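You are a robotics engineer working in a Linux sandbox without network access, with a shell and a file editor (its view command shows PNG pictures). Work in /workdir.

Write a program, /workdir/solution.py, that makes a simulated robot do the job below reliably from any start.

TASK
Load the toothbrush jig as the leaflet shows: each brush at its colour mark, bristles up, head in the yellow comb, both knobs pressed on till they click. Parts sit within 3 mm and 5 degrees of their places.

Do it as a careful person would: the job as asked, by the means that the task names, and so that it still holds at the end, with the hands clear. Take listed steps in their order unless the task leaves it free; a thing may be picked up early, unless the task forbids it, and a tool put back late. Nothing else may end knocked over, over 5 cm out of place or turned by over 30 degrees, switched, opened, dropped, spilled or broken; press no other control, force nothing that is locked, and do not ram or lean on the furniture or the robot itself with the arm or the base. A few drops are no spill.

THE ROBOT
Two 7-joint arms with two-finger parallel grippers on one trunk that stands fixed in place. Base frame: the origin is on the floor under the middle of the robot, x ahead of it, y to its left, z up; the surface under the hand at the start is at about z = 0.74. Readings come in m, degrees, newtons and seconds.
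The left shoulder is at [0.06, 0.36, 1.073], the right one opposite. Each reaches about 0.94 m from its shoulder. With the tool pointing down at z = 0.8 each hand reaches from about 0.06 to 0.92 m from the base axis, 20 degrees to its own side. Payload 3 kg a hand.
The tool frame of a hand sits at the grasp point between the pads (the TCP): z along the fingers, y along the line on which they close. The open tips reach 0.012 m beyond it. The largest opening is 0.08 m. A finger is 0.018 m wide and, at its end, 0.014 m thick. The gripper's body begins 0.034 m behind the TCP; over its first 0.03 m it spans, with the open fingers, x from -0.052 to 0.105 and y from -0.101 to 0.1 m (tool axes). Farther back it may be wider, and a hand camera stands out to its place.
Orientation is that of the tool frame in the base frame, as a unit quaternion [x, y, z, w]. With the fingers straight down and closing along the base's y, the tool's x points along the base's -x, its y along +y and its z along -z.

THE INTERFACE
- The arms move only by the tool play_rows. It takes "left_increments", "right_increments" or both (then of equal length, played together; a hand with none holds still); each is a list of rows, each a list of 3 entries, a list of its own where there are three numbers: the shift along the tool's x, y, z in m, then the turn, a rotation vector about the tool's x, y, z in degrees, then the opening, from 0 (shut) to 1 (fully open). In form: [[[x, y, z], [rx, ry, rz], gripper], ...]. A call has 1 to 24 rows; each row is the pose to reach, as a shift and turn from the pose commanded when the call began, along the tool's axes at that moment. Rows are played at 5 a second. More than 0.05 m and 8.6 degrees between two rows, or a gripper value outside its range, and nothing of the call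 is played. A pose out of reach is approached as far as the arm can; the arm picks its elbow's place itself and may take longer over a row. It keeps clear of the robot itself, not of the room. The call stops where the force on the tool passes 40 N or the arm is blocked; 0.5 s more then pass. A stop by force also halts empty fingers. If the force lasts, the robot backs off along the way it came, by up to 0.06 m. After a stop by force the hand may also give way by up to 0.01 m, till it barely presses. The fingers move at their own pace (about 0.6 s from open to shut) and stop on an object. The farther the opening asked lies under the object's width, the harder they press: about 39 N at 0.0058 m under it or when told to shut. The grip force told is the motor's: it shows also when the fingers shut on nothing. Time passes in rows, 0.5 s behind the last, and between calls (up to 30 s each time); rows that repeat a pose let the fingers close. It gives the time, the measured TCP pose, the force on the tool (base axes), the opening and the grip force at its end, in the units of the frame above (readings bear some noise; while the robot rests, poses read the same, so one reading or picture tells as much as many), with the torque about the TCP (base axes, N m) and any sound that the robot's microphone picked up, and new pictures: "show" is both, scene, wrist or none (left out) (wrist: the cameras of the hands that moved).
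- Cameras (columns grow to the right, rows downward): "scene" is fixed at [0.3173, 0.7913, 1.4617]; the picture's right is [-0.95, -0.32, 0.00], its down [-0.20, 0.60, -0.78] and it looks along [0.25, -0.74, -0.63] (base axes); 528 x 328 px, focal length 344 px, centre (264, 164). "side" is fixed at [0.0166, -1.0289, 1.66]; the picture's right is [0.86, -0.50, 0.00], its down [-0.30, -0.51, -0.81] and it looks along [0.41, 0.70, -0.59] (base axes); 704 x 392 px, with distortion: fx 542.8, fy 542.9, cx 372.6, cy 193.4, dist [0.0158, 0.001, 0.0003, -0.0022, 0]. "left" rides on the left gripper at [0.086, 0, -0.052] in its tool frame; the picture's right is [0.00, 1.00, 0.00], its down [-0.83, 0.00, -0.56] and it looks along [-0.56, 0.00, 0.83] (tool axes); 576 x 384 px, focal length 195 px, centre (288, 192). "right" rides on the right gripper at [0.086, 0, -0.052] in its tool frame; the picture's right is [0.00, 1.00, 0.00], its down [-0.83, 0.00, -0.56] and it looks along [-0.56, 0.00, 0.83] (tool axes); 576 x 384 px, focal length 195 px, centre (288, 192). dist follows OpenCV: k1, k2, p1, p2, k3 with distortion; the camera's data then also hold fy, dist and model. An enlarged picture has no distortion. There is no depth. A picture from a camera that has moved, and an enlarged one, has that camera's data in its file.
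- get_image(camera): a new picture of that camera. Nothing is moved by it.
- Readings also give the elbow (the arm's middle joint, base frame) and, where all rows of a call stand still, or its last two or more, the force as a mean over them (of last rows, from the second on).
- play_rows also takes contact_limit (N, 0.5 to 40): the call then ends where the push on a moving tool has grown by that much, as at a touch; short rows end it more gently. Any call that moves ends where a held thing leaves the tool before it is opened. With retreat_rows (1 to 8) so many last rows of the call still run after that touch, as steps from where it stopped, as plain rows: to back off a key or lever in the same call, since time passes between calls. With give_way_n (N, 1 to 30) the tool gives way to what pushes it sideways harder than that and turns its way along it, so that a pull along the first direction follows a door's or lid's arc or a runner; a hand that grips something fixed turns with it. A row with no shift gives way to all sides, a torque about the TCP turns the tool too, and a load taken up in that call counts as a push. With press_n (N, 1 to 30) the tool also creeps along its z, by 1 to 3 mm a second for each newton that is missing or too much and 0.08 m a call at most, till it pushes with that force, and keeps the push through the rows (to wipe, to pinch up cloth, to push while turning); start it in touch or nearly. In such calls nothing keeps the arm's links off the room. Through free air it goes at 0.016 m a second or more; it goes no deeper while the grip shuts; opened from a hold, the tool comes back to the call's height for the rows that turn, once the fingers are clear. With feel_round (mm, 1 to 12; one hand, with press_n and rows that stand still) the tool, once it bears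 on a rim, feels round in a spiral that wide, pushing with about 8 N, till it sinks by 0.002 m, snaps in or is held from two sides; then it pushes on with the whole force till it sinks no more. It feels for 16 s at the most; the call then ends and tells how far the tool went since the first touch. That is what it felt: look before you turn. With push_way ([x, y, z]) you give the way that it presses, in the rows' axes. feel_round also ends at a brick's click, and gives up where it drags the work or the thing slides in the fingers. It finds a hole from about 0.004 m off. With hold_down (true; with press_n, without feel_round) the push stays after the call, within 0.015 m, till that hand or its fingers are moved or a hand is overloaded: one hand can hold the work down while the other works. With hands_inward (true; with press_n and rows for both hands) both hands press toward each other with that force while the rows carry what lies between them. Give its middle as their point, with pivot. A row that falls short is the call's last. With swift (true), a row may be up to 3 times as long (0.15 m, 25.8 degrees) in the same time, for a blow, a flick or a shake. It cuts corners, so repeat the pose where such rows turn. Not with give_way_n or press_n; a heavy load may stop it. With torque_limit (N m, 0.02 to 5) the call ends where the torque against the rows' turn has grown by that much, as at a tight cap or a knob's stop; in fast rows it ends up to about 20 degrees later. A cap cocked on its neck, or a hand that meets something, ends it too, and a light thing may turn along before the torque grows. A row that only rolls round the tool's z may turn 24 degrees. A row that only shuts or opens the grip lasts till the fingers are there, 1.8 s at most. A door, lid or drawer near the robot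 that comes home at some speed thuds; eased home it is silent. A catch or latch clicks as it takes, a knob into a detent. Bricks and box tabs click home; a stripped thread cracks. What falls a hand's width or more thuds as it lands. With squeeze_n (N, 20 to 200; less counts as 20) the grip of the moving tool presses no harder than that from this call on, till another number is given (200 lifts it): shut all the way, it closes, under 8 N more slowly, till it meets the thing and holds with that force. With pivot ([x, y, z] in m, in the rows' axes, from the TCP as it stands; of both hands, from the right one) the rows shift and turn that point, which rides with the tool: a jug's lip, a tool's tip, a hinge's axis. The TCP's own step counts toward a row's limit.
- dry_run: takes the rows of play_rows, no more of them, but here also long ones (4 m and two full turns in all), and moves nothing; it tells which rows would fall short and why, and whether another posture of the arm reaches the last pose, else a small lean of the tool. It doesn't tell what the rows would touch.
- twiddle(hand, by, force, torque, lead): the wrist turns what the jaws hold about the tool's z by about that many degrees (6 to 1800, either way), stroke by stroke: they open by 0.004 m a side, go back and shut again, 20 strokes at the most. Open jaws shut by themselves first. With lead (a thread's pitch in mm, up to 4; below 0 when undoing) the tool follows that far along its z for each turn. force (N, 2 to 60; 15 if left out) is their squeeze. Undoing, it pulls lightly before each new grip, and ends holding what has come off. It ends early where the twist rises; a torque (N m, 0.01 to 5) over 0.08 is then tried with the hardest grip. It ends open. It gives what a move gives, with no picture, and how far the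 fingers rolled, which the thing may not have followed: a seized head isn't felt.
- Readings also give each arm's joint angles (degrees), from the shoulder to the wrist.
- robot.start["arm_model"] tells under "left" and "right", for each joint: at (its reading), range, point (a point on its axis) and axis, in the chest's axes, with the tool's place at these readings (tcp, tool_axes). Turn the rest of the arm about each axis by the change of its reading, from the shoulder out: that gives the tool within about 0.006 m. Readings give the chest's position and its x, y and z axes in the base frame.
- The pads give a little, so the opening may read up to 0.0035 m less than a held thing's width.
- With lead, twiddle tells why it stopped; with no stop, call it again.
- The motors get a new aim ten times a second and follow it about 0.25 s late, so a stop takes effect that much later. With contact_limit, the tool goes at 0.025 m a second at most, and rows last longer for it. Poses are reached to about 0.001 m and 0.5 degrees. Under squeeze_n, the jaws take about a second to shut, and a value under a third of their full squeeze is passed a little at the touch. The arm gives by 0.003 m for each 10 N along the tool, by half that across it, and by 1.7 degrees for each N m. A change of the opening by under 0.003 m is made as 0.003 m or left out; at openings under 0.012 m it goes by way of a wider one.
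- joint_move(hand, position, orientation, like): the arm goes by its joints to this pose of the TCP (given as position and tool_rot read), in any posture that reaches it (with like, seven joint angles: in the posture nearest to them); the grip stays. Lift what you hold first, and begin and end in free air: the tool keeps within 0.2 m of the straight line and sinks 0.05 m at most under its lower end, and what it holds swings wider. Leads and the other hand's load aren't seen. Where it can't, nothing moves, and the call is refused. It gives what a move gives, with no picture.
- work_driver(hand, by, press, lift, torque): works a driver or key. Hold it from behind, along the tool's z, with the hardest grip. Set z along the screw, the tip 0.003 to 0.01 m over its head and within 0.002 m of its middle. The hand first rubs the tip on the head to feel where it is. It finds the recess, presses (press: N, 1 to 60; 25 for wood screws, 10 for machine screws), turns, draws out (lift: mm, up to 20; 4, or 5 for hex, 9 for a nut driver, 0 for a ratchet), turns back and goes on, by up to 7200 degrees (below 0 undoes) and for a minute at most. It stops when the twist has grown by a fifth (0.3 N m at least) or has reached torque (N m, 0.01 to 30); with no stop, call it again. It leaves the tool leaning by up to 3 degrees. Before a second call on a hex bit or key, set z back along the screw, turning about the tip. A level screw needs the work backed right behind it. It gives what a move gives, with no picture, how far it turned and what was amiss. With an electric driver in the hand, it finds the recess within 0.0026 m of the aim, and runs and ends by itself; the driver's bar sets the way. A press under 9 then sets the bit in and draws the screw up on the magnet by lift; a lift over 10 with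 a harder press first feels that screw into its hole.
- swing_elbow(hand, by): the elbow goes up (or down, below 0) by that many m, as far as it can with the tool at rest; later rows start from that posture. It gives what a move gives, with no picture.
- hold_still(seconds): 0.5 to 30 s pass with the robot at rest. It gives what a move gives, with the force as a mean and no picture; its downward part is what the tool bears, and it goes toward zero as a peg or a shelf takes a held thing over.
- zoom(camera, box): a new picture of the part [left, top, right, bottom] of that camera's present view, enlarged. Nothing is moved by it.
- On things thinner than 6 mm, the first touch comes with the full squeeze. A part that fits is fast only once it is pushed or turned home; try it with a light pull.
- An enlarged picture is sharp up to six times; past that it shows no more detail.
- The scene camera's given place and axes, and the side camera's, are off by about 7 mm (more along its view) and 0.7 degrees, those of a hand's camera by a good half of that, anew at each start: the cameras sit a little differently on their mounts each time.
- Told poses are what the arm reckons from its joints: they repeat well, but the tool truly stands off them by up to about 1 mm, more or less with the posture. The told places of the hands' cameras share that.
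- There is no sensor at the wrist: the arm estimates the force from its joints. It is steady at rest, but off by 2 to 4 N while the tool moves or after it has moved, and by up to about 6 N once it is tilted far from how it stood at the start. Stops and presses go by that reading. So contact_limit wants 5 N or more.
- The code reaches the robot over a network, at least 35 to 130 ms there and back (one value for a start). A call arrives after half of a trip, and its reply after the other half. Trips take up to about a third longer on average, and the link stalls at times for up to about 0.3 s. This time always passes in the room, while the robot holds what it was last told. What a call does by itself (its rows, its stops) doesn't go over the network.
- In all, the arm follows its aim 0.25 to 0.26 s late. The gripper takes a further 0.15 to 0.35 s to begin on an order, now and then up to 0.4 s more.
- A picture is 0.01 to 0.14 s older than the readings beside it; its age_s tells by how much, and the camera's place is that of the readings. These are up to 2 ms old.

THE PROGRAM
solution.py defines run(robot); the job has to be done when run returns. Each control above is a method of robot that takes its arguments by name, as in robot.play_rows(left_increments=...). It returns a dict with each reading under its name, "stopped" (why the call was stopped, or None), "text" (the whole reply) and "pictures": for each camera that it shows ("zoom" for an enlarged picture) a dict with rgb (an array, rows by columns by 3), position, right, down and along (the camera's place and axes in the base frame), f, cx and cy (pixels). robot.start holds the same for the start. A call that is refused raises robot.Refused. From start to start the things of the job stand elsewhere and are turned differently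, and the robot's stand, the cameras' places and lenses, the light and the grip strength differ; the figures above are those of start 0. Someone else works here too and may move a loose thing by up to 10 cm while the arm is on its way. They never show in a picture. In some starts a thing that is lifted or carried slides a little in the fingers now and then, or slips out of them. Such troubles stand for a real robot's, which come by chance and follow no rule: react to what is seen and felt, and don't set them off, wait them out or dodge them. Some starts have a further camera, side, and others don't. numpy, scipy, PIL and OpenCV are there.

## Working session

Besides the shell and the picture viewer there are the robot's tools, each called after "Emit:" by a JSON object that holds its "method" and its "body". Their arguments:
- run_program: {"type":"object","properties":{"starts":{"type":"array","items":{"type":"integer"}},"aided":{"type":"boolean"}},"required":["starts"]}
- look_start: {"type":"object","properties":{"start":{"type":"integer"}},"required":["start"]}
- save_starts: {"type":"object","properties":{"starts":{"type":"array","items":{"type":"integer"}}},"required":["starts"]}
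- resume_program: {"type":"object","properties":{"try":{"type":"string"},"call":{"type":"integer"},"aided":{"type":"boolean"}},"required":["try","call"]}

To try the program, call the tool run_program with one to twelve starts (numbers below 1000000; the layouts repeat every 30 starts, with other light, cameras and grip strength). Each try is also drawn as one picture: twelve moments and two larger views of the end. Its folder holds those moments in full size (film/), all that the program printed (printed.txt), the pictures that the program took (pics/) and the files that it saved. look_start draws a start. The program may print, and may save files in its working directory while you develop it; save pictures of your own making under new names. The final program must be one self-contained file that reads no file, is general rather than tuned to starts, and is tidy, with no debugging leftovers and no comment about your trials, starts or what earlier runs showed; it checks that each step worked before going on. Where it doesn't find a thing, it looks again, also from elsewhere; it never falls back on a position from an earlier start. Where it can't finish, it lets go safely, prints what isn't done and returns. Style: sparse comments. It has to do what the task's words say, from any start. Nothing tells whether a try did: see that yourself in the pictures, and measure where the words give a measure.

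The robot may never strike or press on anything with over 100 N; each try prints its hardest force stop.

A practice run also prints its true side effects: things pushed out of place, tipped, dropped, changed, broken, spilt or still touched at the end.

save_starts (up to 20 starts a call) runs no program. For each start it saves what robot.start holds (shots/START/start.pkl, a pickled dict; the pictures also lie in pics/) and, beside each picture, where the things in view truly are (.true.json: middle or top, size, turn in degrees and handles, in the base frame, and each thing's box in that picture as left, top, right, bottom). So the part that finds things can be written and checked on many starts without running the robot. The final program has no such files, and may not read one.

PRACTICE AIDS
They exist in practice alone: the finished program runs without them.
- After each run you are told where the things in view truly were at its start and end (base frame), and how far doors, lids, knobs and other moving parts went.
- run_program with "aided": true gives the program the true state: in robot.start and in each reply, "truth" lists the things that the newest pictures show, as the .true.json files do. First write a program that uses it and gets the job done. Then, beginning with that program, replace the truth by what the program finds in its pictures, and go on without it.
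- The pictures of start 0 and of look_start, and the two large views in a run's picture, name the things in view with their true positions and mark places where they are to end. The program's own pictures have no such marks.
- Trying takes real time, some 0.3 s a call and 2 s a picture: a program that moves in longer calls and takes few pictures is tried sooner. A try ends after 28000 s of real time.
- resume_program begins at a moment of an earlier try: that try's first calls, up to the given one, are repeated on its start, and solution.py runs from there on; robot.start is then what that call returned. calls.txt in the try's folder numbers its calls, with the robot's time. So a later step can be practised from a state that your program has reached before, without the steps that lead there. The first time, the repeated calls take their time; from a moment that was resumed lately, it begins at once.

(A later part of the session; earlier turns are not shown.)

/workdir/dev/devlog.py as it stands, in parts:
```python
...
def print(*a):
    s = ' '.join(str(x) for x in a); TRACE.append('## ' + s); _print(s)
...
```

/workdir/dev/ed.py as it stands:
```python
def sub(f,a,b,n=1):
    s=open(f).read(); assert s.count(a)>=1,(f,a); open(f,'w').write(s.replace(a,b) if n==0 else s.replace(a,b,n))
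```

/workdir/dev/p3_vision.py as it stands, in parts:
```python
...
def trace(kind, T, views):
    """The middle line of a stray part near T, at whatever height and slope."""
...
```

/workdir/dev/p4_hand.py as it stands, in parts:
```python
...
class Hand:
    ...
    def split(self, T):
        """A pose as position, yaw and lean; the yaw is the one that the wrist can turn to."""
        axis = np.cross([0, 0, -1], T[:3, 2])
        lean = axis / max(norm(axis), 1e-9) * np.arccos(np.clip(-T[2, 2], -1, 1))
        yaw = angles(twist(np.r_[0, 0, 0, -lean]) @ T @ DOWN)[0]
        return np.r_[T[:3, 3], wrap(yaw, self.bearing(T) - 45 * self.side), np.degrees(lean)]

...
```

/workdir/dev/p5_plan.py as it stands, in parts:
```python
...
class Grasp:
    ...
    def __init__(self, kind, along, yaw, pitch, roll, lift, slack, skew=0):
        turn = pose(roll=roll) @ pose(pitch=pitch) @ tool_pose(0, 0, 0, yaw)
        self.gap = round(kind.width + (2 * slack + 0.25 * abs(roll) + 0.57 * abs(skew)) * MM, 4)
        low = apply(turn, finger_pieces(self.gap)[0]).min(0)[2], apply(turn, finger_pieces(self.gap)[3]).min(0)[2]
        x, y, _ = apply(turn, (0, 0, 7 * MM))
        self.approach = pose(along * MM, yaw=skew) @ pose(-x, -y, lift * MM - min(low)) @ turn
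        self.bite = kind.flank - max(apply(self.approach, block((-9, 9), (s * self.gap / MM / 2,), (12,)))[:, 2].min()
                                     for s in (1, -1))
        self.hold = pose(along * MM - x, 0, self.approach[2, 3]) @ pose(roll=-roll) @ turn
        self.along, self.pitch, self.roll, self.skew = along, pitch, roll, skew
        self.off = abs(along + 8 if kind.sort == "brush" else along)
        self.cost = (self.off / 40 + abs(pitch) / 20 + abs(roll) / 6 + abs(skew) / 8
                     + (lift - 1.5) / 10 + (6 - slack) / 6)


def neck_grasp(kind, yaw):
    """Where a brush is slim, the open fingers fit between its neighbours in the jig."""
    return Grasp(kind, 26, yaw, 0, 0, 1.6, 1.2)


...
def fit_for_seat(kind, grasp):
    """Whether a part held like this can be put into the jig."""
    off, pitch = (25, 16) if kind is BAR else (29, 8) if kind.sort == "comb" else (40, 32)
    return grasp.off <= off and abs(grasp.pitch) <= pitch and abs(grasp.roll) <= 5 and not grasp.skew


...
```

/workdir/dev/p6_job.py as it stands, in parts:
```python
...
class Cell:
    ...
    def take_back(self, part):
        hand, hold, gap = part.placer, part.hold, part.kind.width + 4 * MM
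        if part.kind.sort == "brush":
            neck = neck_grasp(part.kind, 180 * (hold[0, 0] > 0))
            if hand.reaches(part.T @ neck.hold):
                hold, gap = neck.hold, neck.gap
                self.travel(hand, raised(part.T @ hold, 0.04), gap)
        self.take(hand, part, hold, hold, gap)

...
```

Emit:
{"method": "run_program", "body": {"starts": [78,79,80,81,82,83]}}

```text
start 78: the program ran to its end; ended at 1947 s after 974 calls; force stops 0; side effects: none; picture: runs/039_start78/film.png
truly, at the start (base frame, m): handle comb middle [0.436, -0.014, 0.753], turned -78.0 degrees; neck comb middle [0.877, -0.013, 0.753], turned -87.0 degrees; sample toothbrush middle [0.48, 0.241, 0.749], turned 146.0 degrees; sample toothbrush middle [0.382, -0.375, 0.749], turned -37.0 degrees; sample toothbrush middle [0.673, 0.37, 0.749], turned -85.0 degrees; sample toothbrush middle [0.502, -0.384, 0.749], turned 90.0 degrees; sample toothbrush middle [0.892, 0.251, 0.749], turned 36.0 degrees; sample toothbrush middle [0.734, -0.335, 0.749], turned 87.0 degrees; sample toothbrush middle [0.622, 0.25, 0.749], turned 90.0 degrees; sample toothbrush middle [0.831, -0.378, 0.749], turned -60.0 degrees; sample toothbrush middle [0.662, -0.377, 0.749], turned -95.0 degrees; sample toothbrush middle [0.776, 0.313, 0.749], turned -98.0 degrees; keeper bar middle [0.799, -0.078, 0.745], turned -90.0 degrees; push knob middle [0.552, 0.084, 0.749], turned 28.0 degrees; push knob middle [0.637, -0.254, 0.749], turned -2.0 degrees
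truly, at the end (base frame, m): handle comb middle [0.635, -0.05, 0.763], turned -90.0 degrees; neck comb middle [0.732, -0.05, 0.763], turned -90.0 degrees; sample toothbrush middle [0.687, 0.081, 0.775], turned 0.0 degrees; sample toothbrush middle [0.683, 0.051, 0.775], turned 0.0 degrees; sample toothbrush middle [0.683, 0.023, 0.775], turned 0.0 degrees; sample toothbrush middle [0.683, -0.065, 0.775], turned 0.0 degrees; sample toothbrush middle [0.683, -0.094, 0.775], turned 0.0 degrees; sample toothbrush middle [0.683, -0.036, 0.775], turned 0.0 degrees; sample toothbrush middle [0.684, -0.006, 0.775], turned 0.0 degrees; sample toothbrush middle [0.683, -0.123, 0.775], turned 0.0 degrees; sample toothbrush middle [0.684, -0.18, 0.775], turned 0.0 degrees; sample toothbrush middle [0.683, -0.152, 0.775], turned 0.0 degrees; keeper bar middle [0.689, -0.049, 0.784], turned -90.0 degrees; push knob middle [0.689, 0.116, 0.799], turned 28.0 degrees; push knob middle [0.689, -0.216, 0.799], turned 11.0 degrees
faults {1, 10, 6, 15} {3, 12, 15}
Looking again: the blue comb slipped out of the fingers.
Looking again: the white brush slipped out of the fingers.
Looking again: no white brush is in sight.
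Looking again: something lies under the white brush.
Looking again: the pink brush slipped out of the fingers.
Looking again: the brass knob slipped out of the fingers.
The jig is loaded.
real 1905 cpu 388

start 79: the program ran to its end; ended at 2596 s after 1230 calls; force stops 0; side effects: none; picture: runs/039_start79/film.png
truly, at the start (base frame, m): handle comb middle [0.471, 0.014, 0.753], turned -70.0 degrees; neck comb middle [0.816, -0.024, 0.753], turned -92.0 degrees; sample toothbrush middle [0.456, 0.358, 0.749], turned -118.0 degrees; sample toothbrush middle [0.334, -0.32, 0.749], turned 66.0 degrees; sample toothbrush middle [0.646, 0.31, 0.749], turned 91.0 degrees; sample toothbrush middle [0.5, -0.339, 0.749], turned 88.0 degrees; sample toothbrush middle [0.886, 0.3, 0.749], turned 47.0 degrees; sample toothbrush middle [0.721, -0.387, 0.749], turned 92.0 degrees; sample toothbrush middle [0.596, 0.26, 0.749], turned 93.0 degrees; sample toothbrush middle [0.809, -0.379, 0.749], turned -56.0 degrees; sample toothbrush middle [0.66, -0.467, 0.749], turned -102.0 degrees; sample toothbrush middle [0.762, 0.279, 0.749], turned 75.0 degrees; keeper bar middle [0.869, -0.067, 0.745], turned -89.0 degrees; push knob middle [0.538, 0.226, 0.749], turned 138.0 degrees; push knob middle [0.573, -0.249, 0.749], turned 160.0 degrees
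truly, at the end (base frame, m): handle comb middle [0.635, -0.049, 0.763], turned -90.0 degrees; neck comb middle [0.732, -0.049, 0.763], turned 90.0 degrees; sample toothbrush middle [0.683, 0.082, 0.775], turned 0.0 degrees; sample toothbrush middle [0.686, 0.052, 0.775], turned 0.0 degrees; sample toothbrush middle [0.684, 0.024, 0.775], turned 0.0 degrees; sample toothbrush middle [0.684, -0.034, 0.775], turned 0.0 degrees; sample toothbrush middle [0.684, -0.005, 0.775], turned 0.0 degrees; sample toothbrush middle [0.683, -0.064, 0.775], turned 0.0 degrees; sample toothbrush middle [0.599, 0.148, 0.768], turned 84.0 degrees; sample toothbrush middle [0.809, -0.379, 0.749], turned -56.0 degrees; sample toothbrush middle [0.66, -0.467, 0.749], turned -102.0 degrees; sample toothbrush middle [0.762, 0.279, 0.749], turned 75.0 degrees; keeper bar middle [0.869, -0.067, 0.745], turned -89.0 degrees; push knob middle [0.538, 0.226, 0.749], turned 138.0 degrees; push knob middle [0.573, -0.249, 0.749], turned 160.0 degrees
faults {9, 7, 1, 15} {3, 12, 15}
Looking again: the blue comb slipped out of the fingers.
Looking again: the fingers met something beside the blue comb.
Looking again: the yellow comb slipped out of the fingers.
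Looking again: the yellow comb slipped out of the fingers.
Looking again: the white brush slipped out of the fingers.
Looking again: no white brush is in sight.
Looking again: the white brush is not where it was.
Looking again: the white brush is not where it was.
Looking again: the white brush is not where it was.
Looking again: the white brush is not where it was.
Looking again: the white brush is not where it was.
Looking again: the white brush is not where it was.
Looking again: the white brush is not where it was.
Looking again: the white brush is not where it was.
Looking again: the white brush is not where it was.
Looking again: the white brush is not where it was.
Looking again: the white brush is not where it was.
Giving up: the white brush could not be seated. Not loaded: white brush, pink brush, orange brush, orange brush, red bar, brass knob, brass knob.
real 2490 cpu 558

start 80: the program ran to its end; ended at 4159 s after 1750 calls; force stops 0; side effects: none; picture: runs/039_start80/film.png
truly, at the start (base frame, m): handle comb middle [0.471, -0.086, 0.753], turned -116.0 degrees; neck comb middle [0.806, -0.029, 0.753], turned -86.0 degrees; sample toothbrush middle [0.475, 0.257, 0.749], turned 71.0 degrees; sample toothbrush middle [0.492, -0.36, 0.749], turned 17.0 degrees; sample toothbrush middle [0.676, 0.267, 0.749], turned 90.0 degrees; sample toothbrush middle [0.615, -0.374, 0.749], turned 89.0 degrees; sample toothbrush middle [0.845, 0.266, 0.749], turned -133.0 degrees; sample toothbrush middle [0.741, -0.397, 0.749], turned -82.0 degrees; sample toothbrush middle [0.571, 0.306, 0.749], turned 99.0 degrees; sample toothbrush middle [0.83, -0.337, 0.749], turned 110.0 degrees; sample toothbrush middle [0.672, -0.419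, 0.749], turned -75.0 degrees; sample toothbrush middle [0.733, 0.251, 0.749], turned -97.0 degrees; keeper bar middle [0.873, -0.033, 0.745], turned -92.0 degrees; push knob middle [0.449, 0.135, 0.749], turned -103.0 degrees; push knob middle [0.393, -0.258, 0.749], turned -11.0 degrees
truly, at the end (base frame, m): handle comb middle [0.635, -0.049, 0.763], turned -90.0 degrees; neck comb middle [0.732, -0.05, 0.763], turned -90.0 degrees; sample toothbrush middle [0.683, 0.081, 0.775], turned -1.0 degrees; sample toothbrush middle [0.683, 0.052, 0.775], turned -1.0 degrees; sample toothbrush middle [0.686, 0.023, 0.775], turned 0.0 degrees; sample toothbrush middle [0.683, -0.064, 0.775], turned -1.0 degrees; sample toothbrush middle [0.683, -0.035, 0.775], turned 0.0 degrees; sample toothbrush middle [0.69, -0.167, 0.78], turned -13.0 degrees; sample toothbrush middle [0.685, -0.006, 0.775], turned 0.0 degrees; sample toothbrush middle [0.83, -0.337, 0.749], turned 110.0 degrees; sample toothbrush middle [0.672, -0.419, 0.749], turned -75.0 degrees; sample toothbrush middle [0.733, 0.251, 0.749], turned -97.0 degrees; keeper bar middle [0.873, -0.033, 0.745], turned -92.0 degrees; push knob middle [0.449, 0.135, 0.749], turned -103.0 degrees; push knob middle [0.393, -0.258, 0.749], turned -11.0 degrees
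faults {1, 12, 14, 7} {3, 11, 14}
Looking again: the yellow comb slipped out of the fingers.
Looking again: the yellow comb is not where it was.
Looking again: the yellow comb slipped out of the fingers.
Looking again: the yellow comb slipped out of the fingers.
Looking again: the yellow comb slipped out of the fingers.
Looking again: the green brush slipped out of the fingers.
Looking again: the white brush slipped out of the fingers.
Looking again: no white brush is in sight.
Looking again: no white brush is in sight.
Looking again: no white brush is in sight.
Looking again: no white brush is in sight.
Looking again: no white brush is in sight.
Looking again: no white brush is in sight.
Looking again: no white brush is in sight.
Looking again: no white brush is in sight.
Looking again: no white brush is in sight.
Looking again: no white brush is in sight.
Looking again: no white brush is in sight.
Giving up: the white brush could not be seated. Not loaded: white brush, pink brush, orange brush, orange brush, red bar, brass knob, brass knob.
real 3787 cpu 1108

start 81: the program ran to its end; ended at 3984 s after 1838 calls; force stops 0; side effects: none; picture: runs/039_start81/film.png
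truly, at the start (base frame, m): handle comb middle [0.441, 0.144, 0.753], turned 85.0 degrees; neck comb middle [0.834, 0.204, 0.753], turned -86.0 degrees; sample toothbrush middle [0.49, 0.455, 0.749], turned 92.0 degrees; sample toothbrush middle [0.419, -0.248, 0.749], turned -65.0 degrees; sample toothbrush middle [0.68, 0.471, 0.749], turned 94.0 degrees; sample toothbrush middle [0.552, -0.099, 0.749], turned -90.0 degrees; sample toothbrush middle [0.808, 0.503, 0.749], turned 75.0 degrees; sample toothbrush middle [0.73, -0.156, 0.749], turned -91.0 degrees; sample toothbrush middle [0.581, 0.454, 0.749], turned 93.0 degrees; sample toothbrush middle [0.798, -0.115, 0.749], turned 87.0 degrees; sample toothbrush middle [0.591, -0.166, 0.749], turned 90.0 degrees; sample toothbrush middle [0.74, 0.442, 0.749], turned 86.0 degrees; keeper bar middle [0.885, 0.085, 0.745], turned -90.0 degrees; push knob middle [0.506, 0.263, 0.749], turned 163.0 degrees; push knob middle [0.514, -0.064, 0.749], turned 168.0 degrees
truly, at the end (base frame, m): handle comb middle [0.635, 0.15, 0.763], turned 90.0 degrees; neck comb middle [0.732, 0.15, 0.763], turned -90.0 degrees; sample toothbrush middle [0.683, 0.281, 0.775], turned 0.0 degrees; sample toothbrush middle [0.684, 0.251, 0.775], turned 0.0 degrees; sample toothbrush middle [0.683, 0.222, 0.775], turned 0.0 degrees; sample toothbrush middle [0.684, 0.106, 0.775], turned 0.0 degrees; sample toothbrush middle [0.683, 0.193, 0.775], turned 0.0 degrees; sample toothbrush middle [0.683, 0.135, 0.775], turned 0.0 degrees; sample toothbrush middle [0.683, 0.164, 0.775], turned 0.0 degrees; sample toothbrush middle [0.684, 0.077, 0.775], turned 0.0 degrees; sample toothbrush middle [0.683, 0.019, 0.775], turned 0.0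 degrees; sample toothbrush middle [0.685, 0.048, 0.775], turned 0.0 degrees; keeper bar middle [0.69, 0.149, 0.784], turned -90.0 degrees; push knob middle [0.689, 0.316, 0.799], turned 158.0 degrees; push knob middle [0.689, -0.016, 0.799], turned 169.0 degrees
faults {8, 2, 14, 6} {3, 5, 14}
Looking again: the yellow comb slipped out of the fingers.
Looking again: the white brush slipped out of the fingers.
Looking again: the white brush slipped out of the fingers.
Looking again: the white brush slipped out of the fingers.
Looking again: no white brush is in sight.
Looking again: no white brush is in sight.
Looking again: no white brush is in sight.
Looking again: no white brush is in sight.
Looking again: no white brush is in sight.
Looking again: no white brush is in sight.
Looking again: no white brush is in sight.
Looking again: no white brush is in sight.
Looking again: the pink brush slipped out of the fingers.
Looking again: the brass knob slipped out of the fingers.
The jig is loaded.
real 3600 cpu 906

start 82: the program ran to its end; ended at 2101 s after 1099 calls; force stops 0; side effects: none; picture: runs/039_start82/film.png
truly, at the start (base frame, m): handle comb middle [0.487, -0.026, 0.753], turned -100.0 degrees; neck comb middle [0.822, 0.004, 0.753], turned -84.0 degrees; sample toothbrush middle [0.48, 0.296, 0.749], turned 94.0 degrees; sample toothbrush middle [0.473, -0.241, 0.749], turned -19.0 degrees; sample toothbrush middle [0.67, 0.38, 0.749], turned 78.0 degrees; sample toothbrush middle [0.616, -0.289, 0.749], turned 86.0 degrees; sample toothbrush middle [0.858, 0.386, 0.749], turned 32.0 degrees; sample toothbrush middle [0.784, -0.285, 0.749], turned -97.0 degrees; sample toothbrush middle [0.574, 0.342, 0.749],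 turned 93.0 degrees; sample toothbrush middle [0.904, -0.267, 0.749], turned -86.0 degrees; sample toothbrush middle [0.723, -0.323, 0.749], turned -84.0 degrees; sample toothbrush middle [0.737, 0.334, 0.749], turned -93.0 degrees; keeper bar middle [0.88, 0.081, 0.745], turned -87.0 degrees; push knob middle [0.528, 0.36, 0.749], turned -64.0 degrees; push knob middle [0.553, -0.092, 0.749], turned -163.0 degrees
truly, at the end (base frame, m): handle comb middle [0.635, 0.051, 0.763], turned -90.0 degrees; neck comb middle [0.732, 0.05, 0.763], turned -90.0 degrees; sample toothbrush middle [0.685, 0.181, 0.775], turned 0.0 degrees; sample toothbrush middle [0.683, 0.153, 0.775], turned -1.0 degrees; sample toothbrush middle [0.683, 0.124, 0.775], turned -1.0 degrees; sample toothbrush middle [0.684, 0.007, 0.775], turned 0.0 degrees; sample toothbrush middle [0.684, 0.094, 0.775], turned -1.0 degrees; sample toothbrush middle [0.685, 0.036, 0.775], turned -1.0 degrees; sample toothbrush middle [0.683, 0.065, 0.775], turned 0.0 degrees; sample toothbrush middle [0.683, -0.021, 0.775], turned -1.0 degrees; sample toothbrush middle [0.684, -0.08, 0.775], turned 0.0 degrees; sample toothbrush middle [0.683, -0.05, 0.775], turned -1.0 degrees; keeper bar middle [0.688, 0.05, 0.784], turned 90.0 degrees; push knob middle [0.689, 0.216, 0.799], turned -64.0 degrees; push knob middle [0.689, -0.116, 0.799], turned -11.0 degrees
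faults {1, 12, 14, 6} {3, 12, 15}
Looking again: the blue comb is not where it was.
Looking again: the yellow comb slipped out of the fingers.
Looking again: the yellow comb slipped out of the fingers.
Looking again: the green brush slipped out of the fingers.
Looking again: the white brush slipped out of the fingers.
Looking again: the white brush does not lie as it was put.
Looking again: the pink brush slipped out of the fingers.
Looking again: the brass knob slipped out of the fingers.
The jig is loaded.
real 2027 cpu 340

start 83: the program ran to its end; ended at 1881 s after 1005 calls; force stops 0; side effects: none; picture: runs/039_start83/film.png
truly, at the start (base frame, m): handle comb middle [0.401, 0.007, 0.753], turned 99.0 degrees; neck comb middle [0.831, 0.007, 0.753], turned -91.0 degrees; sample toothbrush middle [0.488, 0.27, 0.749], turned 81.0 degrees; sample toothbrush middle [0.394, -0.286, 0.749], turned -127.0 degrees; sample toothbrush middle [0.546, 0.225, 0.749], turned 83.0 degrees; sample toothbrush middle [0.591, -0.328, 0.749], turned 99.0 degrees; sample toothbrush middle [0.888, 0.312, 0.749], turned -134.0 degrees; sample toothbrush middle [0.75, -0.363, 0.749], turned 89.0 degrees; sample toothbrush middle [0.674, 0.398, 0.749], turned -101.0 degrees; sample toothbrush middle [0.826, -0.334, 0.749], turned -88.0 degrees; sample toothbrush middle [0.663, -0.376, 0.749], turned 97.0 degrees; sample toothbrush middle [0.753, 0.274, 0.749], turned 79.0 degrees; keeper bar middle [0.882, -0.169, 0.745], turned 93.0 degrees; push knob middle [0.513, 0.104, 0.749], turned 148.0 degrees; push knob middle [0.536, -0.259, 0.749], turned -175.0 degrees
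truly, at the end (base frame, m): handle comb middle [0.635, -0.05, 0.763], turned 90.0 degrees; neck comb middle [0.732, -0.05, 0.763], turned 90.0 degrees; sample toothbrush middle [0.683, 0.081, 0.775], turned -1.0 degrees; sample toothbrush middle [0.683, 0.052, 0.775], turned -1.0 degrees; sample toothbrush middle [0.686, 0.022, 0.775], turned 0.0 degrees; sample toothbrush middle [0.684, -0.064, 0.775], turned 0.0 degrees; sample toothbrush middle [0.683, -0.007, 0.775], turned 0.0 degrees; sample toothbrush middle [0.683, -0.093, 0.775], turned -1.0 degrees; sample toothbrush middle [0.683, -0.036, 0.775], turned 0.0 degrees; sample toothbrush middle [0.683, -0.122, 0.775], turned -1.0 degrees; sample toothbrush middle [0.683, -0.181, 0.775], turned 0.0 degrees; sample toothbrush middle [0.683, -0.151, 0.775], turned -1.0 degrees; keeper bar middle [0.689, -0.049, 0.784], turned 90.0 degrees; push knob middle [0.689, 0.116, 0.799], turned 128.0 degrees; push knob middle [0.689, -0.216, 0.799], turned -175.0 degrees
faults {10, 2, 14, 6} {9, 3, 15}
Looking again: the blue comb slipped out of the fingers.
Looking again: the yellow comb slipped out of the fingers.
Looking again: the white brush slipped out of the fingers.
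Looking again: the green brush did not go in.
Looking again: the pink brush slipped out of the fingers.
Looking again: the brass knob slipped out of the fingers.
The jig is loaded.
real 1744 cpu 249
```

```bash
cd /workdir/runs; f(){ sed -n $2,$3p $1/trace.txt | sed -E 's/, /,/g; s/ M \[[^]]*\]//; s/ q \[[^]]*\]//' | cut -c1-150; echo; }; n=$(grep -n "BACK green" 039_start78/trace.txt | tail -1 | cut -d: -f1); f 039_start78 $((n-2)) $((n+22));  n=$(grep -n "BACK pink" 039_start83/trace.txt | tail -1 | cut -d: -f1); f 039_start83 $((n-2)) $((n+22)); for r in 038_* 039_*; do grep -A22 "BACK .* brush" $r/trace.txt | grep -E "gauge|check" | head -8 | awk -v r=$r '{printf "%s %s %s %s; ", substr($2,1,1),$3,$5,$6} END {print r}'; done
```

```text
1582.2 l [667.2,80.7,834.0] [-180.8,-0.2,-0.2] gap 44.6 grip 0.1 F [1.4,0.4,-0.8] v218 
#  check green brush 0.89 [0.74,0.68,0.0,-0.05,-0.0,0.0]
#  BACK green brush
1584.3 l [709.5,80.8,818.4] [-180.3,-0.1,0.2] gap 15.6 grip 0.1 F [1.4,0.5,-1.0] v219 
1585.2 l [709.6,79.8,801.2] [-179.8,0.3,-0.1] gap 15.6 grip 0.1 F [1.4,1.7,-0.4] v219 
1586.9 l [709.8,80.4,778.9] [-179.8,-0.2,-0.0] gap 15.6 grip 0.0 F [2.5,0.4,-1.1] v219 
1588.0 l [709.8,80.4,778.8] [-179.8,-0.2,-0.0] gap 9.8 grip 27.0 F [2.2,0.6,-1.2] v219 
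1589.4 l [709.7,80.6,818.3] [-179.8,-0.2,-0.0] gap 9.8 grip 27.2 F [1.3,0.8,-1.4] v219 
1590.7 l [709.6,81.9,801.2] [-180.3,-0.2,-0.1] gap 9.8 grip 26.9 F [0.9,0.6,-0.7] v219 
#  gauge green brush 0.88 [-0.09,-0.56,0.0,-0.11,0.0,0.0]
#  aim 0.58 [1.66,-0.45,0.0,-0.37,-0.0,0.0]
1592.0 l [712.2,81.0,791.8] [-180.2,0.5,0.3] gap 9.8 grip 26.9 F [0.9,0.0,-1.2] v220 
1593.5 l [712.6,80.7,778.8] [-180.2,0.3,-0.1] gap 9.8 grip 26.9 F [0.9,1.0,1.0] v220 stopped in row 2 (left hand): the force on the tool changed by as
#  off [0.33,-0.59,-0.12,-0.11,-0.25,0.1]
1594.8 l [712.6,80.7,778.8] [-180.2,0.3,-0.1] gap 13.9 grip 0.0 F [0.8,1.4,0.7] v220 
1596.2 l [712.7,81.3,804.1] [-180.2,0.3,-0.1] gap 13.9 grip 0.0 F [1.0,1.0,-1.7] v220 
1597.1 l [712.9,80.7,833.5] [-180.2,0.3,-0.2] gap 44.9 grip 0.1 F [1.7,1.0,-0.2] v220 
#  check green brush 0.87 [0.14,-0.39,0.0,0.12,-0.0,0.0]
1600.9 l [692.5,51.1,833.9] [-86.3,0.0,-0.2] gap 44.9 grip 0.0 F [2.0,0.2,-2.0] v221 
1604.4 l [675.4,23.2,834.1] [0.3,-0.3,-0.1] gap 44.9 grip 0.1 F [2.3,0.4,-1.0] v221 
#  check pink brush 0.91 [-0.2,-0.3,0.0,-0.26,-0.0,0.0]
1608.1 l [675.1,8.1,834.5] [-93.8,0.4,-1.1] gap 44.9 grip 0.0 F [0.9,0.9,-0.6] v222 
1611.5 l [674.9,-5.6,833.1] [-180.2,-0.0,-2.7] gap 44.9 grip 0.1 F [2.3,1.7,-1.6] v222 
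#  check white brush 0.82 [0.27,-0.83,0.0,-0.21,-0.0,0.0]
1615.0 l [671.7,-81.0,833.9] [-86.2,0.2,-1.3] gap 44.9 grip 0.0 F [2.4,1.2,-1.1] v223 

1494.2 l [677.3,22.2,834.6] [-180.3,0.1,-0.2] gap 45.2 grip 0.1 F [-1.6,-1.0,2.1] v202 
#  check pink brush 0.86 [0.61,0.91,0.0,-0.38,-0.0,0.0]
#  BACK pink brush
1496.4 l [709.3,22.7,819.6] [-180.5,-0.1,0.2] gap 15.4 grip 0.0 F [-0.8,-1.0,1.9] v203 
1497.4 l [709.1,21.9,801.5] [-180.5,0.1,-0.1] gap 15.4 grip 0.1 F [-1.1,-2.1,1.7] v203 
1499.1 l [709.7,22.2,779.1] [-179.9,0.1,-0.1] gap 15.4 grip 0.0 F [-1.1,-0.8,1.5] v203 
1500.3 l [709.7,22.2,779.1] [-179.9,0.1,-0.1] gap 10.4 grip 20.8 F [-1.6,-0.8,1.7] v203 
1501.7 l [710.4,21.7,819.9] [-179.9,0.1,-0.1] gap 10.4 grip 21.0 F [-0.4,-0.5,1.8] v203 
1503.1 l [709.7,23.2,800.3] [-180.5,-0.3,0.1] gap 10.4 grip 20.9 F [-1.1,-0.8,1.5] v203 
#  gauge pink brush 0.9 [0.21,0.28,0.0,-0.25,-0.0,-0.0]
#  aim 0.62 [0.7,0.22,0.0,-0.32,-0.0,0.0]
1504.5 l [711.3,22.2,792.9] [-179.9,0.2,0.2] gap 10.4 grip 20.8 F [-0.2,-1.4,-0.1] v204 
1506.1 l [711.2,22.6,779.3] [-179.9,0.1,-0.5] gap 10.4 grip 21.4 F [-1.3,-2.0,1.9] v204 stopped in row 2 (left hand): the force on the tool changed by
#  off [0.28,-0.12,0.1,0.2,-0.22,0.11]
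1507.4 l [711.2,22.5,779.3] [-180.0,0.1,-0.5] gap 14.2 grip 0.0 F [-1.4,-1.8,1.8] v204 
1508.8 l [711.5,22.3,804.6] [-179.9,0.1,-0.5] gap 14.2 grip 0.0 F [0.4,-0.4,1.0] v204 
1509.8 l [711.4,22.5,834.3] [-179.9,0.1,-0.5] gap 45.2 grip 0.0 F [-0.1,-1.3,0.7] v204 
#  check pink brush 0.89 [0.35,-0.55,0.0,0.1,-0.0,0.0]
1513.4 l [693.0,37.5,834.6] [-86.6,0.1,0.1] gap 45.2 grip 0.1 F [-1.3,-1.8,0.6] v205 
1516.8 l [676.3,51.6,834.6] [-0.3,0.1,-0.2] gap 45.2 grip 0.1 F [0.2,-2.0,1.6] v205 
#  check green brush 0.89 [-0.6,0.11,0.0,-0.59,-0.0,0.0]
1518.9 l [711.1,-35.0,833.1] [0.2,0.0,-2.3] gap 45.2 grip 0.1 F [-0.8,-1.2,0.9] v206 
#  check white brush 0.87 [1.77,0.12,-3.26,-0.18,-1.15,0.0]
1520.9 l [702.0,-6.5,836.0] [-0.7,0.5,17.7] gap 45.2 grip 0.0 F [-0.8,-1.4,1.6] v207 
#  check white brush 0.82 [-0.18,-0.46,0.0,0.09,-0.0,0.0]

g green 0.75 [0.43,; c green 0.92 [-0.26,; c green 0.9 [-0.52,; g green 0.76 [-0.69,; c green 0.9 [0.47,; c green 0.89 [-0.35,; c white 0.94 [0.58,; c white 0.93 [1.47,; 038_start66
g green 0.89 [-1.54,; c green 0.84 [0.22,; c green 0.9 [-0.1,; c pink 0.92 [0.13,; g green 0.89 [0.31,; c green 0.83 [-0.47,; c green 0.91 [-0.43,; c pink 0.92 [0.13,; 038_start69
g orange 0.82 [0.75,; c orange 0.82 [-0.57,; c green 0.91 [-0.14,; g green 0.8 [-0.86,; c green 0.93 [0.43,; c pink 0.91 [-0.04,; c white 0.95 [0.3,; c orange 0.89 [0.53,; 038_start70
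g white 0.85 [0.52,; c white 0.85 [-0.05,; g green 0.83 [0.17,; c green 0.91 [0.77,; c green 0.91 [-0.2,; c pink 0.89 [0.95,; 038_start73
g white 0.64 [0.66,; c white 0.86 [-0.63,; g green 0.81 [0.35,; c green 0.92 [-0.34,; c green 0.87 [0.52,; c pink 0.94 [-0.18,; 038_start74
g green 0.79 [0.36,; c green 0.93 [-0.41,; g green 0.78 [0.01,; c green 0.92 [-0.38,; c green 0.91 [-0.34,; c white 0.95 [-0.03,; 038_start75
g pink 0.88 [-1.2,; c pink 0.93 [1.14,; g green 0.78 [-0.79,; c green 0.91 [0.3,; c green 0.91 [-0.35,; c pink 0.92 [0.7,; 038_start76
g pink 0.84 [0.06,; c pink 0.93 [-0.23,; g green 0.81 [0.96,; c green 0.83 [-0.24,; c green 0.89 [-0.44,; 038_start77
g green 0.75 [-0.44,; c green 0.93 [-0.13,; g green 0.88 [-0.09,; c green 0.87 [0.14,; c pink 0.91 [-0.2,; c white 0.82 [0.27,; 039_start78
g green 0.83 [0.42,; c green 0.86 [0.73,; 039_start79
g pink 0.87 [-0.84,; c pink 0.89 [0.87,; 039_start80
g orange 0.89 [-0.53,; c orange 0.9 [1.04,; g green 0.83 [0.21,; c green 0.91 [0.24,; c green 0.87 [-0.08,; c pink 0.89 [-0.43,; 039_start81
g green 0.82 [0.26,; c green 0.86 [0.35,; g green 0.83 [-0.43,; c green 0.83 [0.25,; c pink 0.9 [0.18,; c white 0.92 [0.85,; c green 0.89 [-0.51,; 039_start82
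g white 0.73 [0.14,; c white 0.78 [0.4,; g pink 0.9 [0.21,; c pink 0.89 [0.35,; c green 0.89 [-0.6,; c white 0.87 [1.77,; c white 0.82 [-0.18,; 039_start83
```

```bash
cd /workdir/runs; ls 039_start78; cat ../dev/mg.py | head -40; python3 - <<'E'
import re,glob,numpy as np
for pre in ('033','034','038','039'):
    A=[]
    for f in sorted(glob.glob(pre+'_*/trace.txt')):
        kind=None
        for l in open(f):
            m=re.match(r'#  gauge (\w+) (\w+)',l)
            if m: kind=m[2]
            if l.startswith('#  direct brass'): kind='knob'
            m=re.match(r'#  aim ([\d.]+) \[(.*)\]',l)
            if m and kind=='brush': A.append([float(m[1])]+eval('['+m[2]+']')[:4])
    A=np.array(A); print(pre,len(A),'agree pct',np.percentile(A[:,0],[0,2,10,50,90]).round(2),'dx',np.percentile(A[:,1],[0,2,10,50,90,98,100]).round(2),'dy',np.percentile(A[:,2],[0,10,50,90,100]).round(2))
    for lo,hi in ((0,.5),(.5,.6),(.6,.7),(.7,.8),(.8,1.01)):
        s=(A[:,0]>=lo)&(A[:,0]<hi)
        if s.any(): print('   ',lo,hi,s.sum(),A[s,1].mean().round(2),A[s,1].std().round(2),A[s,2].std().round(2))
E
```

```text
calls.txt
film
film.png
pics
printed.txt
solution.py
trace.txt
views.pkl
import sys,re,glob,ast,numpy as np
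for r in sorted(g for p in sys.argv[1:] for g in glob.glob('/workdir/runs/'+p+'*')):
    try: L=open(r+'/trace.txt').read().split('\n')
    except: print(r,'no trace'); continue
    out=[]; t=0; offs=0
    for l in L:
        if not l.startswith('#'):
            t=l.split()[0]
            if 'limit at 40' in l or 'blocked' in l or 'short' in l: out.append(f'{t}:STOP '+l.split('|')[-1][:70])
            continue
        w=l.split(); a=lambda i: float(w[i]); V=[ast.literal_eval(x) for x in re.findall(r'\[[-\d., e]+\]',l)]
        if w[0]=='##' and 'loaded.' not in l: out.append(f'{t}:'+' '.join(w[3:])[:45])
        elif w[1]=='sight' and 0<a(4)<0.68: out.append(f'{t}:sight {w[2]} {w[3]} {w[4]}')
        elif w[1]=='gauge' and (a(4)<0.5 or max(map(abs,V[0][:3]))>4 or max(map(abs,V[0][3:]))>3): out.append(f'{t}:gauge {w[2]} {w[3]} {w[4]} {np.round(V[0]).astype(int).tolist()}')
        elif w[1] in('check','inspect') and (a(4)<0.65 or max(map(abs,V[0][:2]))>1.8 or abs(V[0][2])>2.8 or max(map(abs,V[0][3:]))>1.5): out.append(f'{t}:{w[1]} {w[2]} {w[3]} {w[4]} {np.round(V[0],1).tolist()}')
        elif w[1]=='aim' and (a(2)<0.6 or max(map(abs,V[0][:3]))>2): out.append(f'{t}:aim {w[2]} {np.round(V[0],1).tolist()}')
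        elif w[1]=='examine': 
            g=float(l.split(']')[1].split()[0])
            if g<0.7 or any(V[0]) or abs(V[1][2]-740)>2: out.append(f'{t}:exam {w[2]} {w[3]} {V[0]} {g:.2f} {np.round(V[1]).astype(int).tolist()}')
        elif w[1] in('left','right') and float(l.split(']')[1].split()[0])<0.8: out.append(f'cal {w[1]} '+l.split(']')[1].split()[0])
        elif w[1]=='leaflet' and (a(2)<0.5 or a(3)<0.3): out.append(f'leaflet {w[2][:4]} {w[3][:4]}')
        elif w[1] in('handover','tilt'): out.append(w[1])
        elif len(w)>4 and w[2] in('comb','bar','brush','knob') and 1.05<a(3)+a(4)<1.3 and a(3)>0.6: out.append(f'det {w[1]} {w[2]} {w[3][:4]} {w[4]}')
        if w[1]=='off':
            offs+=1
            if offs>1 and V[0][2]<3 or offs>2: out.append(f'{t}:wig{offs}')
        elif w[1] in('aim','gauge'): offs=0
    print(r[-11:],' | '.join(out).replace(', ',','))
033 81 agree pct [0.55 0.58 0.67 0.76 0.89] dx [-1.38 -1.06 -0.51  0.18  0.8   1.01  1.05] dy [-1.43 -0.44  0.11  0.46  0.75]
    0.5 0.6 3 0.36 0.68 0.71
    0.6 0.7 11 0.23 0.57 0.43
    0.7 0.8 36 -0.03 0.49 0.44
    0.8 1.01 31 0.21 0.46 0.35
034 81 agree pct [0.53 0.6  0.65 0.78 0.89] dx [-1.07 -0.78 -0.34  0.13  0.78  1.67  1.96] dy [-1.24 -0.26  0.12  0.58  1.36]
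    0.5 0.6 2 1.58 0.05 0.44
    0.6 0.7 18 0.36 0.7 0.31
    0.7 0.8 21 0.1 0.37 0.52
    0.8 1.01 40 0.06 0.41 0.34
038 97 agree pct [0.57 0.6  0.62 0.76 0.89] dx [-1.17 -0.69 -0.41  0.25  1.    1.67  1.9 ] dy [-1.29 -0.56  0.09  0.44  0.87]
    0.5 0.6 2 1.16 0.12 0.17
    0.6 0.7 30 0.53 0.77 0.49
    0.7 0.8 26 0.03 0.39 0.41
    0.8 1.01 39 0.21 0.39 0.36
039 72 agree pct [0.53 0.57 0.6  0.74 0.87] dx [-1.57 -1.38 -0.58  0.1   0.69  1.2   1.66] dy [-1.88 -1.13 -0.06  0.45  0.77]
    0.5 0.6 7 0.29 1.12 0.68
    0.6 0.7 22 -0.06 0.61 0.65
    0.7 0.8 22 0.07 0.31 0.63
    0.8 1.01 21 0.22 0.35 0.31
```

```bash
cd /workdir/runs; python3 - <<'E'
import re,glob,numpy as np
T={'038_start66':'.683 .181 .684 .151 .684 .122 .684 .006 .684 .064 .683 .035 .683 .093 .684 -.023 .685 -.081 .684 -.052',
'038_start69':'.685 .18 .683 .151 .683 .122 .683 .064 .683 .006 .684 .093 .683 .035 .683 -.023 .683 -.081 .683 -.052',
'038_start73':'.684 .181 .684 .152 .684 .123 .685 .065 .683 .094 .683 .036 .683 .006 .683 -.022 .683 -.08 .683 -.051',
'038_start70':'.684 .08 .683 .051 .683 .023 .683 -.093 .683 -.006 .684 -.064 .684 -.035 .684 -.122 .686 -.18 .684 -.151',
'038_start74':'.683 .281 .684 .251 .683 .223 .683 .107 .683 .194 .684 .136 .683 .165 .683 .078 .684 .02 .684 .049',
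'038_start75':'.683 .18 .683 .151 .684 .122 .684 .035 .683 .064 .683 .006 .684 .093 .684 -.023 .683 -.081 .685 -.052',
'038_start76':'.684 .081 .683 .051 .685 .023 .683 -.064 .683 -.035 .683 -.093 .684 -.006 .684 -.122 .683 -.18 .683 -.151',
'038_start77':'.685 .181 .683 .151 .683 .123 .683 .007 .684 .094 .683 .036 .683 .065 .683 -.022 .684 -.08 .684 -.052',
'039_start78':'.687 .081 .683 .051 .683 .023 .683 -.065 .683 -.094 .683 -.036 .684 -.006 .683 -.123 .684 -.18 .683 -.152',
'039_start79':'.683 .082 .686 .052 .684 .024 .684 -.034 .684 -.005 .683 -.064',
'039_start80':'.683 .081 .683 .052 .686 .023 .683 -.064 .683 -.035 .685 -.006',
'039_start81':'.683 .281 .684 .251 .683 .222 .684 .106 .683 .193 .683 .135 .683 .164 .684 .077 .683 .019 .685 .048',
'039_start82':'.685 .181 .683 .153 .683 .124 .684 .007 .684 .094 .685 .036 .683 .065 .683 -.021 .684 -.08 .683 -.05',
'039_start83':'.683 .081 .683 .052 .686 .022 .684 -.064 .683 -.007 .683 -.093 .683 -.036 .683 -.122 .683 -.181 .683 -.151'}
R=[]
for r,t in T.items():
    t=np.array(t.split(),float).reshape(-1,2)*1000; last={}; kind=None
    for l in open(r+'/trace.txt'):
        m=re.match(r'[\d.]+ ([lr]) \[([-\d.]+), ([-\d.]+), ([-\d.]+)\] \[([-\d.]+)',l)
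        if m: pos=[float(m[i]) for i in (2,3,5)]
        m=re.match(r'#  gauge (\w+) (\w+)',l)
        if m: kind=m[2]
        if l.startswith('#  direct brass'): kind='knob'
        m=re.match(r'#  aim ([\d.]+) \[(.*)\]',l)
        if m and kind=='brush':
            i=np.abs(t[:,1]-pos[1]).argmin()
            if abs(t[i,1]-pos[1])<6: last[i]=(t[i,0]-683.4,float(m[1]),eval(m[2])[0],pos[0]-683,abs(round(pos[2]/180)))
    R+=last.values()
R=np.array(R); neck=R[:,3]>15
for name,s in (('neck',neck),('plain',~neck)):
  for yaw in (0,1):
    q=s&(R[:,4]==yaw); X=R[q]
    print(name,yaw,q.sum(),'err mean',X[:,0].mean().round(2),'sd',X[:,0].std().round(2),'dx mean',X[:,2].mean().round(2),'slope',np.polyfit(X[:,2],X[:,0],1).round(2),'sd without',(X[:,0]-X[:,2]*(X[:,1]>.5)).std().round(2),(X[:,0]-X[:,2]*(X[:,1]>.5)).mean().round(2),'half',(X[:,0]-X[:,2]*(X[:,1]>.5)/2).std().round(2))
print(R[neck].round(2))
E
```

```text
neck 0 12 err mean 0.02 sd 0.49 dx mean 0.14 slope [-0.54  0.09] sd without 0.66 -0.13 half 0.56
neck 1 11 err mean 1.96 sd 0.98 dx mean 0.97 slope [0.77 1.22] sd without 0.84 1.0 half 0.85
plain 0 69 err mean -0.17 sd 0.42 dx mean 0.11 slope [ 0.07 -0.18] sd without 0.55 -0.28 half 0.45
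plain 1 40 err mean 0.35 sd 0.66 dx mean 0.36 slope [0.16 0.29] sd without 0.86 -0.01 half 0.69
[[ 0.6   0.65 -0.07 27.5   0.  ]
 [ 1.6   0.69  1.9  25.9   1.  ]
 [ 0.6   0.72  0.37 25.9   0.  ]
 [-0.4   0.72  0.67 26.    0.  ]
 [ 0.6   0.72 -0.28 27.2   0.  ]
 [ 2.6   0.6   1.49 26.4   1.  ]
 [-0.4   0.69  0.06 27.1   0.  ]
 [-0.4   0.62 -0.15 26.8   1.  ]
 [-0.4   0.67 -0.11 27.    0.  ]
 [ 0.6   0.71 -0.16 26.6   0.  ]
 [ 1.6   0.65 -0.19 26.3   1.  ]
 [ 1.6   0.65  1.73 27.    1.  ]
 [-0.4   0.72  0.1  26.7   0.  ]
 [ 3.6   0.58  1.66 26.6   1.  ]
 [-0.4   0.83  0.72 25.4   0.  ]
 [ 2.6   0.73  0.78 26.5   1.  ]
 [ 2.6   0.58  1.24 26.9   1.  ]
 [ 0.6   0.65  0.28 26.9   0.  ]
 [ 1.6   0.53  0.58 27.1   1.  ]
 [ 1.6   0.59  0.9  26.3   1.  ]
 [ 2.6   0.62  0.7  26.7   1.  ]
 [-0.4   0.84  0.06 19.4   0.  ]
 [-0.4   0.77  0.09 27.2   0.  ]]
```

```bash
cd /workdir/dev; python3 - <<'E'
from ed import sub
P,J='p5_plan.py','p6_job.py'
sub(J,'''neck = neck_grasp(part.kind, 180 * (hold[0, 0] > 0))''','''neck = neck_grasp(part.kind, 0)''')
sub(P,'''    """Whether a part held like this can be put into the jig."""
''','''    """Whether a part held like this can be put into the jig, with the camera near enough to its middle."""
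    if kind.sort == "brush" and grasp.yaw == 180 and grasp.along > 8:
        return False
''')
sub(P,'''self.along, self.pitch, self.roll, self.skew = along, pitch, roll, skew''','''self.along, self.yaw, self.pitch, self.roll, self.skew = along, yaw, pitch, roll, skew''')
E
cat vf.py rm.py | head -70; cd ../runs; grep -nE "^#" 039_start79/trace.txt | sed 's/, /,/g' | cut -c1-190 | sed -n '/DROP white/,$p' | grep -v unwind | head -40
```

```text
from off import *
V,EX=loadviews('/workdir/runs/'+sys.argv[1])
if len(sys.argv)==2 or not sys.argv[2].isdigit():
    print(' '.join(f"{i}:{f['kind'][:7]}/{len(f['freedom'])}/v{f['views'][-1]}/{f['a']:.2f}" for i,f in fitlist(EX,(sys.argv+[None])[2]) if f['views'][-1]>21 or len(sys.argv)>3))
else:
    ims=[];lab=[]
    for i in map(int,sys.argv[2:]):
        f=EX['fits'][i]; O,vs,ob=fitargs(V,f)
        O=O or jig_outline('green green pink white white white white pink orange orange'.split())
        for v in vs: ims.append(draw(v,O,f['S'],ob,k=1)); lab.append(f"{i} {f['kind']} v{V.index(v)} {f['a']:.2f}")
    mont(ims,'/workdir/pics/v.png',3 if len(ims)>4 else 2,lab)
from off import *
import re,ast
def setup(run,ids,nseat):
    V,EX=loadviews('/workdir/runs/'+run); L=open('/workdir/runs/'+run+'/trace.txt').read()
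    c=Cell.__new__(Cell); c.jig=EX['left'][0]; c.marks='green green pink white white white white pink orange orange'.split(); c.doubts=[]
    lf=ast.literal_eval(re.search(r'leaflet .*(\[.*\])',L).group(1))
    c.fixed=[(c.jig,JIG_SOLID),(pose(*np.array(lf[:3])*MM,lf[3])@LEAFLET_LEAN,LEAFLET)]; c.parts=[]
    for k,l in list(c.steps())[:nseat]:
        p=Part(k,c.jig@l); p.seat=l; c.parts.append(p)
    return c,[V[i] for i in ids],V
if __name__=='__main__':
    run,a,n=sys.argv[1],int(sys.argv[2]),int(sys.argv[3])
    c,vs,V=setup(run,range(a,a+8),n); k=BRUSHES['white']
    area=(0.6,c.jig[1,3]),(0.44,0.72)
    r=rummage(k,c.single_out(k,vs),*area,c.table); print(NOTES[-1].replace(', ',','))
    top=TopView(vs,*area)
    ims=[np.repeat((np.nan_to_num(top.shade('stray',c.table+z*MM))*255).astype(np.uint8)[::-1,::-1,None],3,2) for z in (8,35)]
    for im,z in zip(ims,(8,35)): im[...,2]=np.maximum(im[...,2]//2,(np.nan_to_num(top.shade('stray',c.table+z*MM))*level(top.shade('blue',c.table+z*MM),0.15,0.3)*255).astype(np.uint8)[::-1,::-1])
    mont(ims,'/workdir/pics/v.png',2,['8','35'])
559:#  DROP white brush [650.05,87.04,811.64,38.28,0.25,-0.03]
562:## Looking again: the white brush slipped out of the fingers.
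578:#  red bar 1.0 0.94 [869.64,-66.82,739.89,91.61,-0.0,0.0]
579:#  pink brush 0.949999988079071 0.52 [809.28,-379.57,739.89,-58.58,-0.0,0.0]
580:#  orange brush 0.949999988079071 0.61 [659.37,-467.54,739.89,-102.06,-0.0,0.0]
581:#  orange brush 0.9300000071525574 0.67 [761.12,280.07,739.89,75.93,-0.0,0.0]
582:#  white brush 1.0299999713897705 0.83 [499.54,-339.26,739.89,88.11,-0.0,0.0]
583:#  white brush 1.0299999713897705 0.91 [721.69,-387.18,739.89,91.23,-0.0,0.0]
584:#  white brush 0.6800000071525574 0.44 [585.51,152.34,739.89,-106.67,-0.0,0.0]
585:#  brass knob 1.0 0.86 [572.67,-248.46,739.89,0.0,-0.0,0.0]
586:#  brass knob 0.9800000190734863 0.81 [538.23,225.83,739.89,0.0,-0.0,0.0]
587:#  rummage [(0.97,[584.0,152.45,747.89,70.0]),(0.87,[182.0,232.45,747.89,90.0]),(0.86,[908.0,-157.55,747.89,92.0]),(0.9,[882.0,-157.55,774.89,90.0]),(0.81,[592.0,76.45,747.89,96.0]),(0.7
600:#  trace [601.57,161.81,764.07,85.12,15.52,2.07]
601:#  recognise [(3,0.31,[740.0,84.0,-0.0,0.0]),(2,0.27,[740.0,83.0,-0.0,0.0]),(0,0.2,[740.0,84.0,-0.0,0.0]),(0,0.17,[757.0,-95.0,-12.0,0.0]),(2,0.13,[740.0,-94.0,-0.0,0.0])]
608:#  trace [184.13,-1.31,710.68,88.9,2.65,-0.03]
609:#  recognise [(0,-0.1,[740.0,89.0,-0.0,0.0]),(0,-0.1,[740.0,-91.0,0.0,0.0]),(1,-0.1,[740.0,89.0,-0.0,0.0]),(1,-0.1,[740.0,-91.0,0.0,0.0]),(2,-0.1,[740.0,89.0,-0.0,0.0])]
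616:#  trace [907.83,-148.11,743.03,90.79,0.96,-0.01]
617:#  recognise [(2,0.13,[740.0,-91.0,-0.0,0.0]),(1,0.1,[740.0,-91.0,-0.0,0.0]),(0,0.1,[740.0,-92.0,-0.0,0.0]),(1,0.1,[740.0,91.0,-0.0,0.0]),(2,0.09,[740.0,91.0,-0.0,0.0])]
627:#  red bar 1.0 0.94 [869.64,-66.85,739.89,91.61,-0.0,0.0]
628:#  pink brush 0.8899999856948853 0.54 [809.45,-379.22,739.89,-56.93,-0.0,0.0]
629:#  orange brush 0.9900000095367432 0.82 [761.24,279.88,739.89,75.73,-0.0,0.0]
630:#  orange brush 0.9200000166893005 0.61 [659.4,-467.47,739.89,-102.07,-0.0,0.0]
631:#  white brush 1.0299999713897705 0.83 [499.54,-339.26,739.89,88.11,-0.0,0.0]
632:#  white brush 1.0199999809265137 0.87 [720.94,-386.58,739.89,92.2,-0.0,0.0]
633:#  white brush 0.6800000071525574 0.44 [585.51,152.34,739.89,-106.67,-0.0,0.0]
634:#  brass knob 1.0 0.86 [572.67,-248.46,739.89,0.0,-0.0,0.0]
635:#  brass knob 0.9900000095367432 0.86 [536.84,225.01,739.89,0.0,-0.0,0.0]
636:#  rummage [(0.97,[584.0,152.45,747.89,70.0]),(0.81,[592.0,76.45,747.89,96.0]),(0.77,[180.0,238.45,747.89,90.0]),(0.7,[652.0,106.45,747.89,140.0]),(0.67,[602.0,-119.55,747.89,90.0]),(0.6
641:#  trace [598.2,141.08,768.16,84.0,17.45,-1.85]
642:#  recognise [(3,0.32,[740.0,86.0,-0.0,0.0]),(0,0.29,[761.0,-96.0,-13.0,8.0]),(2,0.29,[760.0,-97.0,-13.0,4.0]),(0,0.25,[740.0,88.0,-0.0,0.0]),(2,0.2,[740.0,88.0,-0.0,0.0])]
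648:#  trace [659.42,122.97,752.18,-178.77,1.06,0.4]
649:#  recognise [(2,0.2,[740.0,179.0,-0.0,0.0]),(3,0.19,[740.0,3.0,-0.0,0.0]),(1,0.19,[740.0,1.0,-0.0,0.0]),(1,0.19,[740.0,179.0,-0.0,0.0]),(3,0.18,[740.0,179.0,-0.0,0.0])]
659:#  trace [601.16,162.44,763.48,84.41,15.76,2.0]
660:#  recognise [(2,0.28,[740.0,83.0,-0.0,0.0]),(3,0.28,[740.0,84.0,-0.0,0.0]),(0,0.18,[740.0,84.0,-0.0,0.0]),(0,0.18,[757.0,-95.0,-13.0,1.0]),(2,0.11,[740.0,-94.0,-0.0,0.0])]
662:#  check green brush 0.84 [-0.79,0.72,0.0,-0.29,-0.0,0.0]
667:#  check green brush 0.87 [0.98,2.36,0.0,-0.02,-0.0,0.0]
674:#  gauge green brush 0.87 [-0.2,-0.48,0.0,0.3,-0.0,0.0]
675:#  aim 0.73 [0.78,-1.13,0.0,-0.55,-0.0,0.0]
678:#  off [0.56,0.25,0.39,-0.14,-0.03,0.07]
682:#  check green brush 0.86 [0.44,0.32,0.0,0.01,-0.0,0.0]
```

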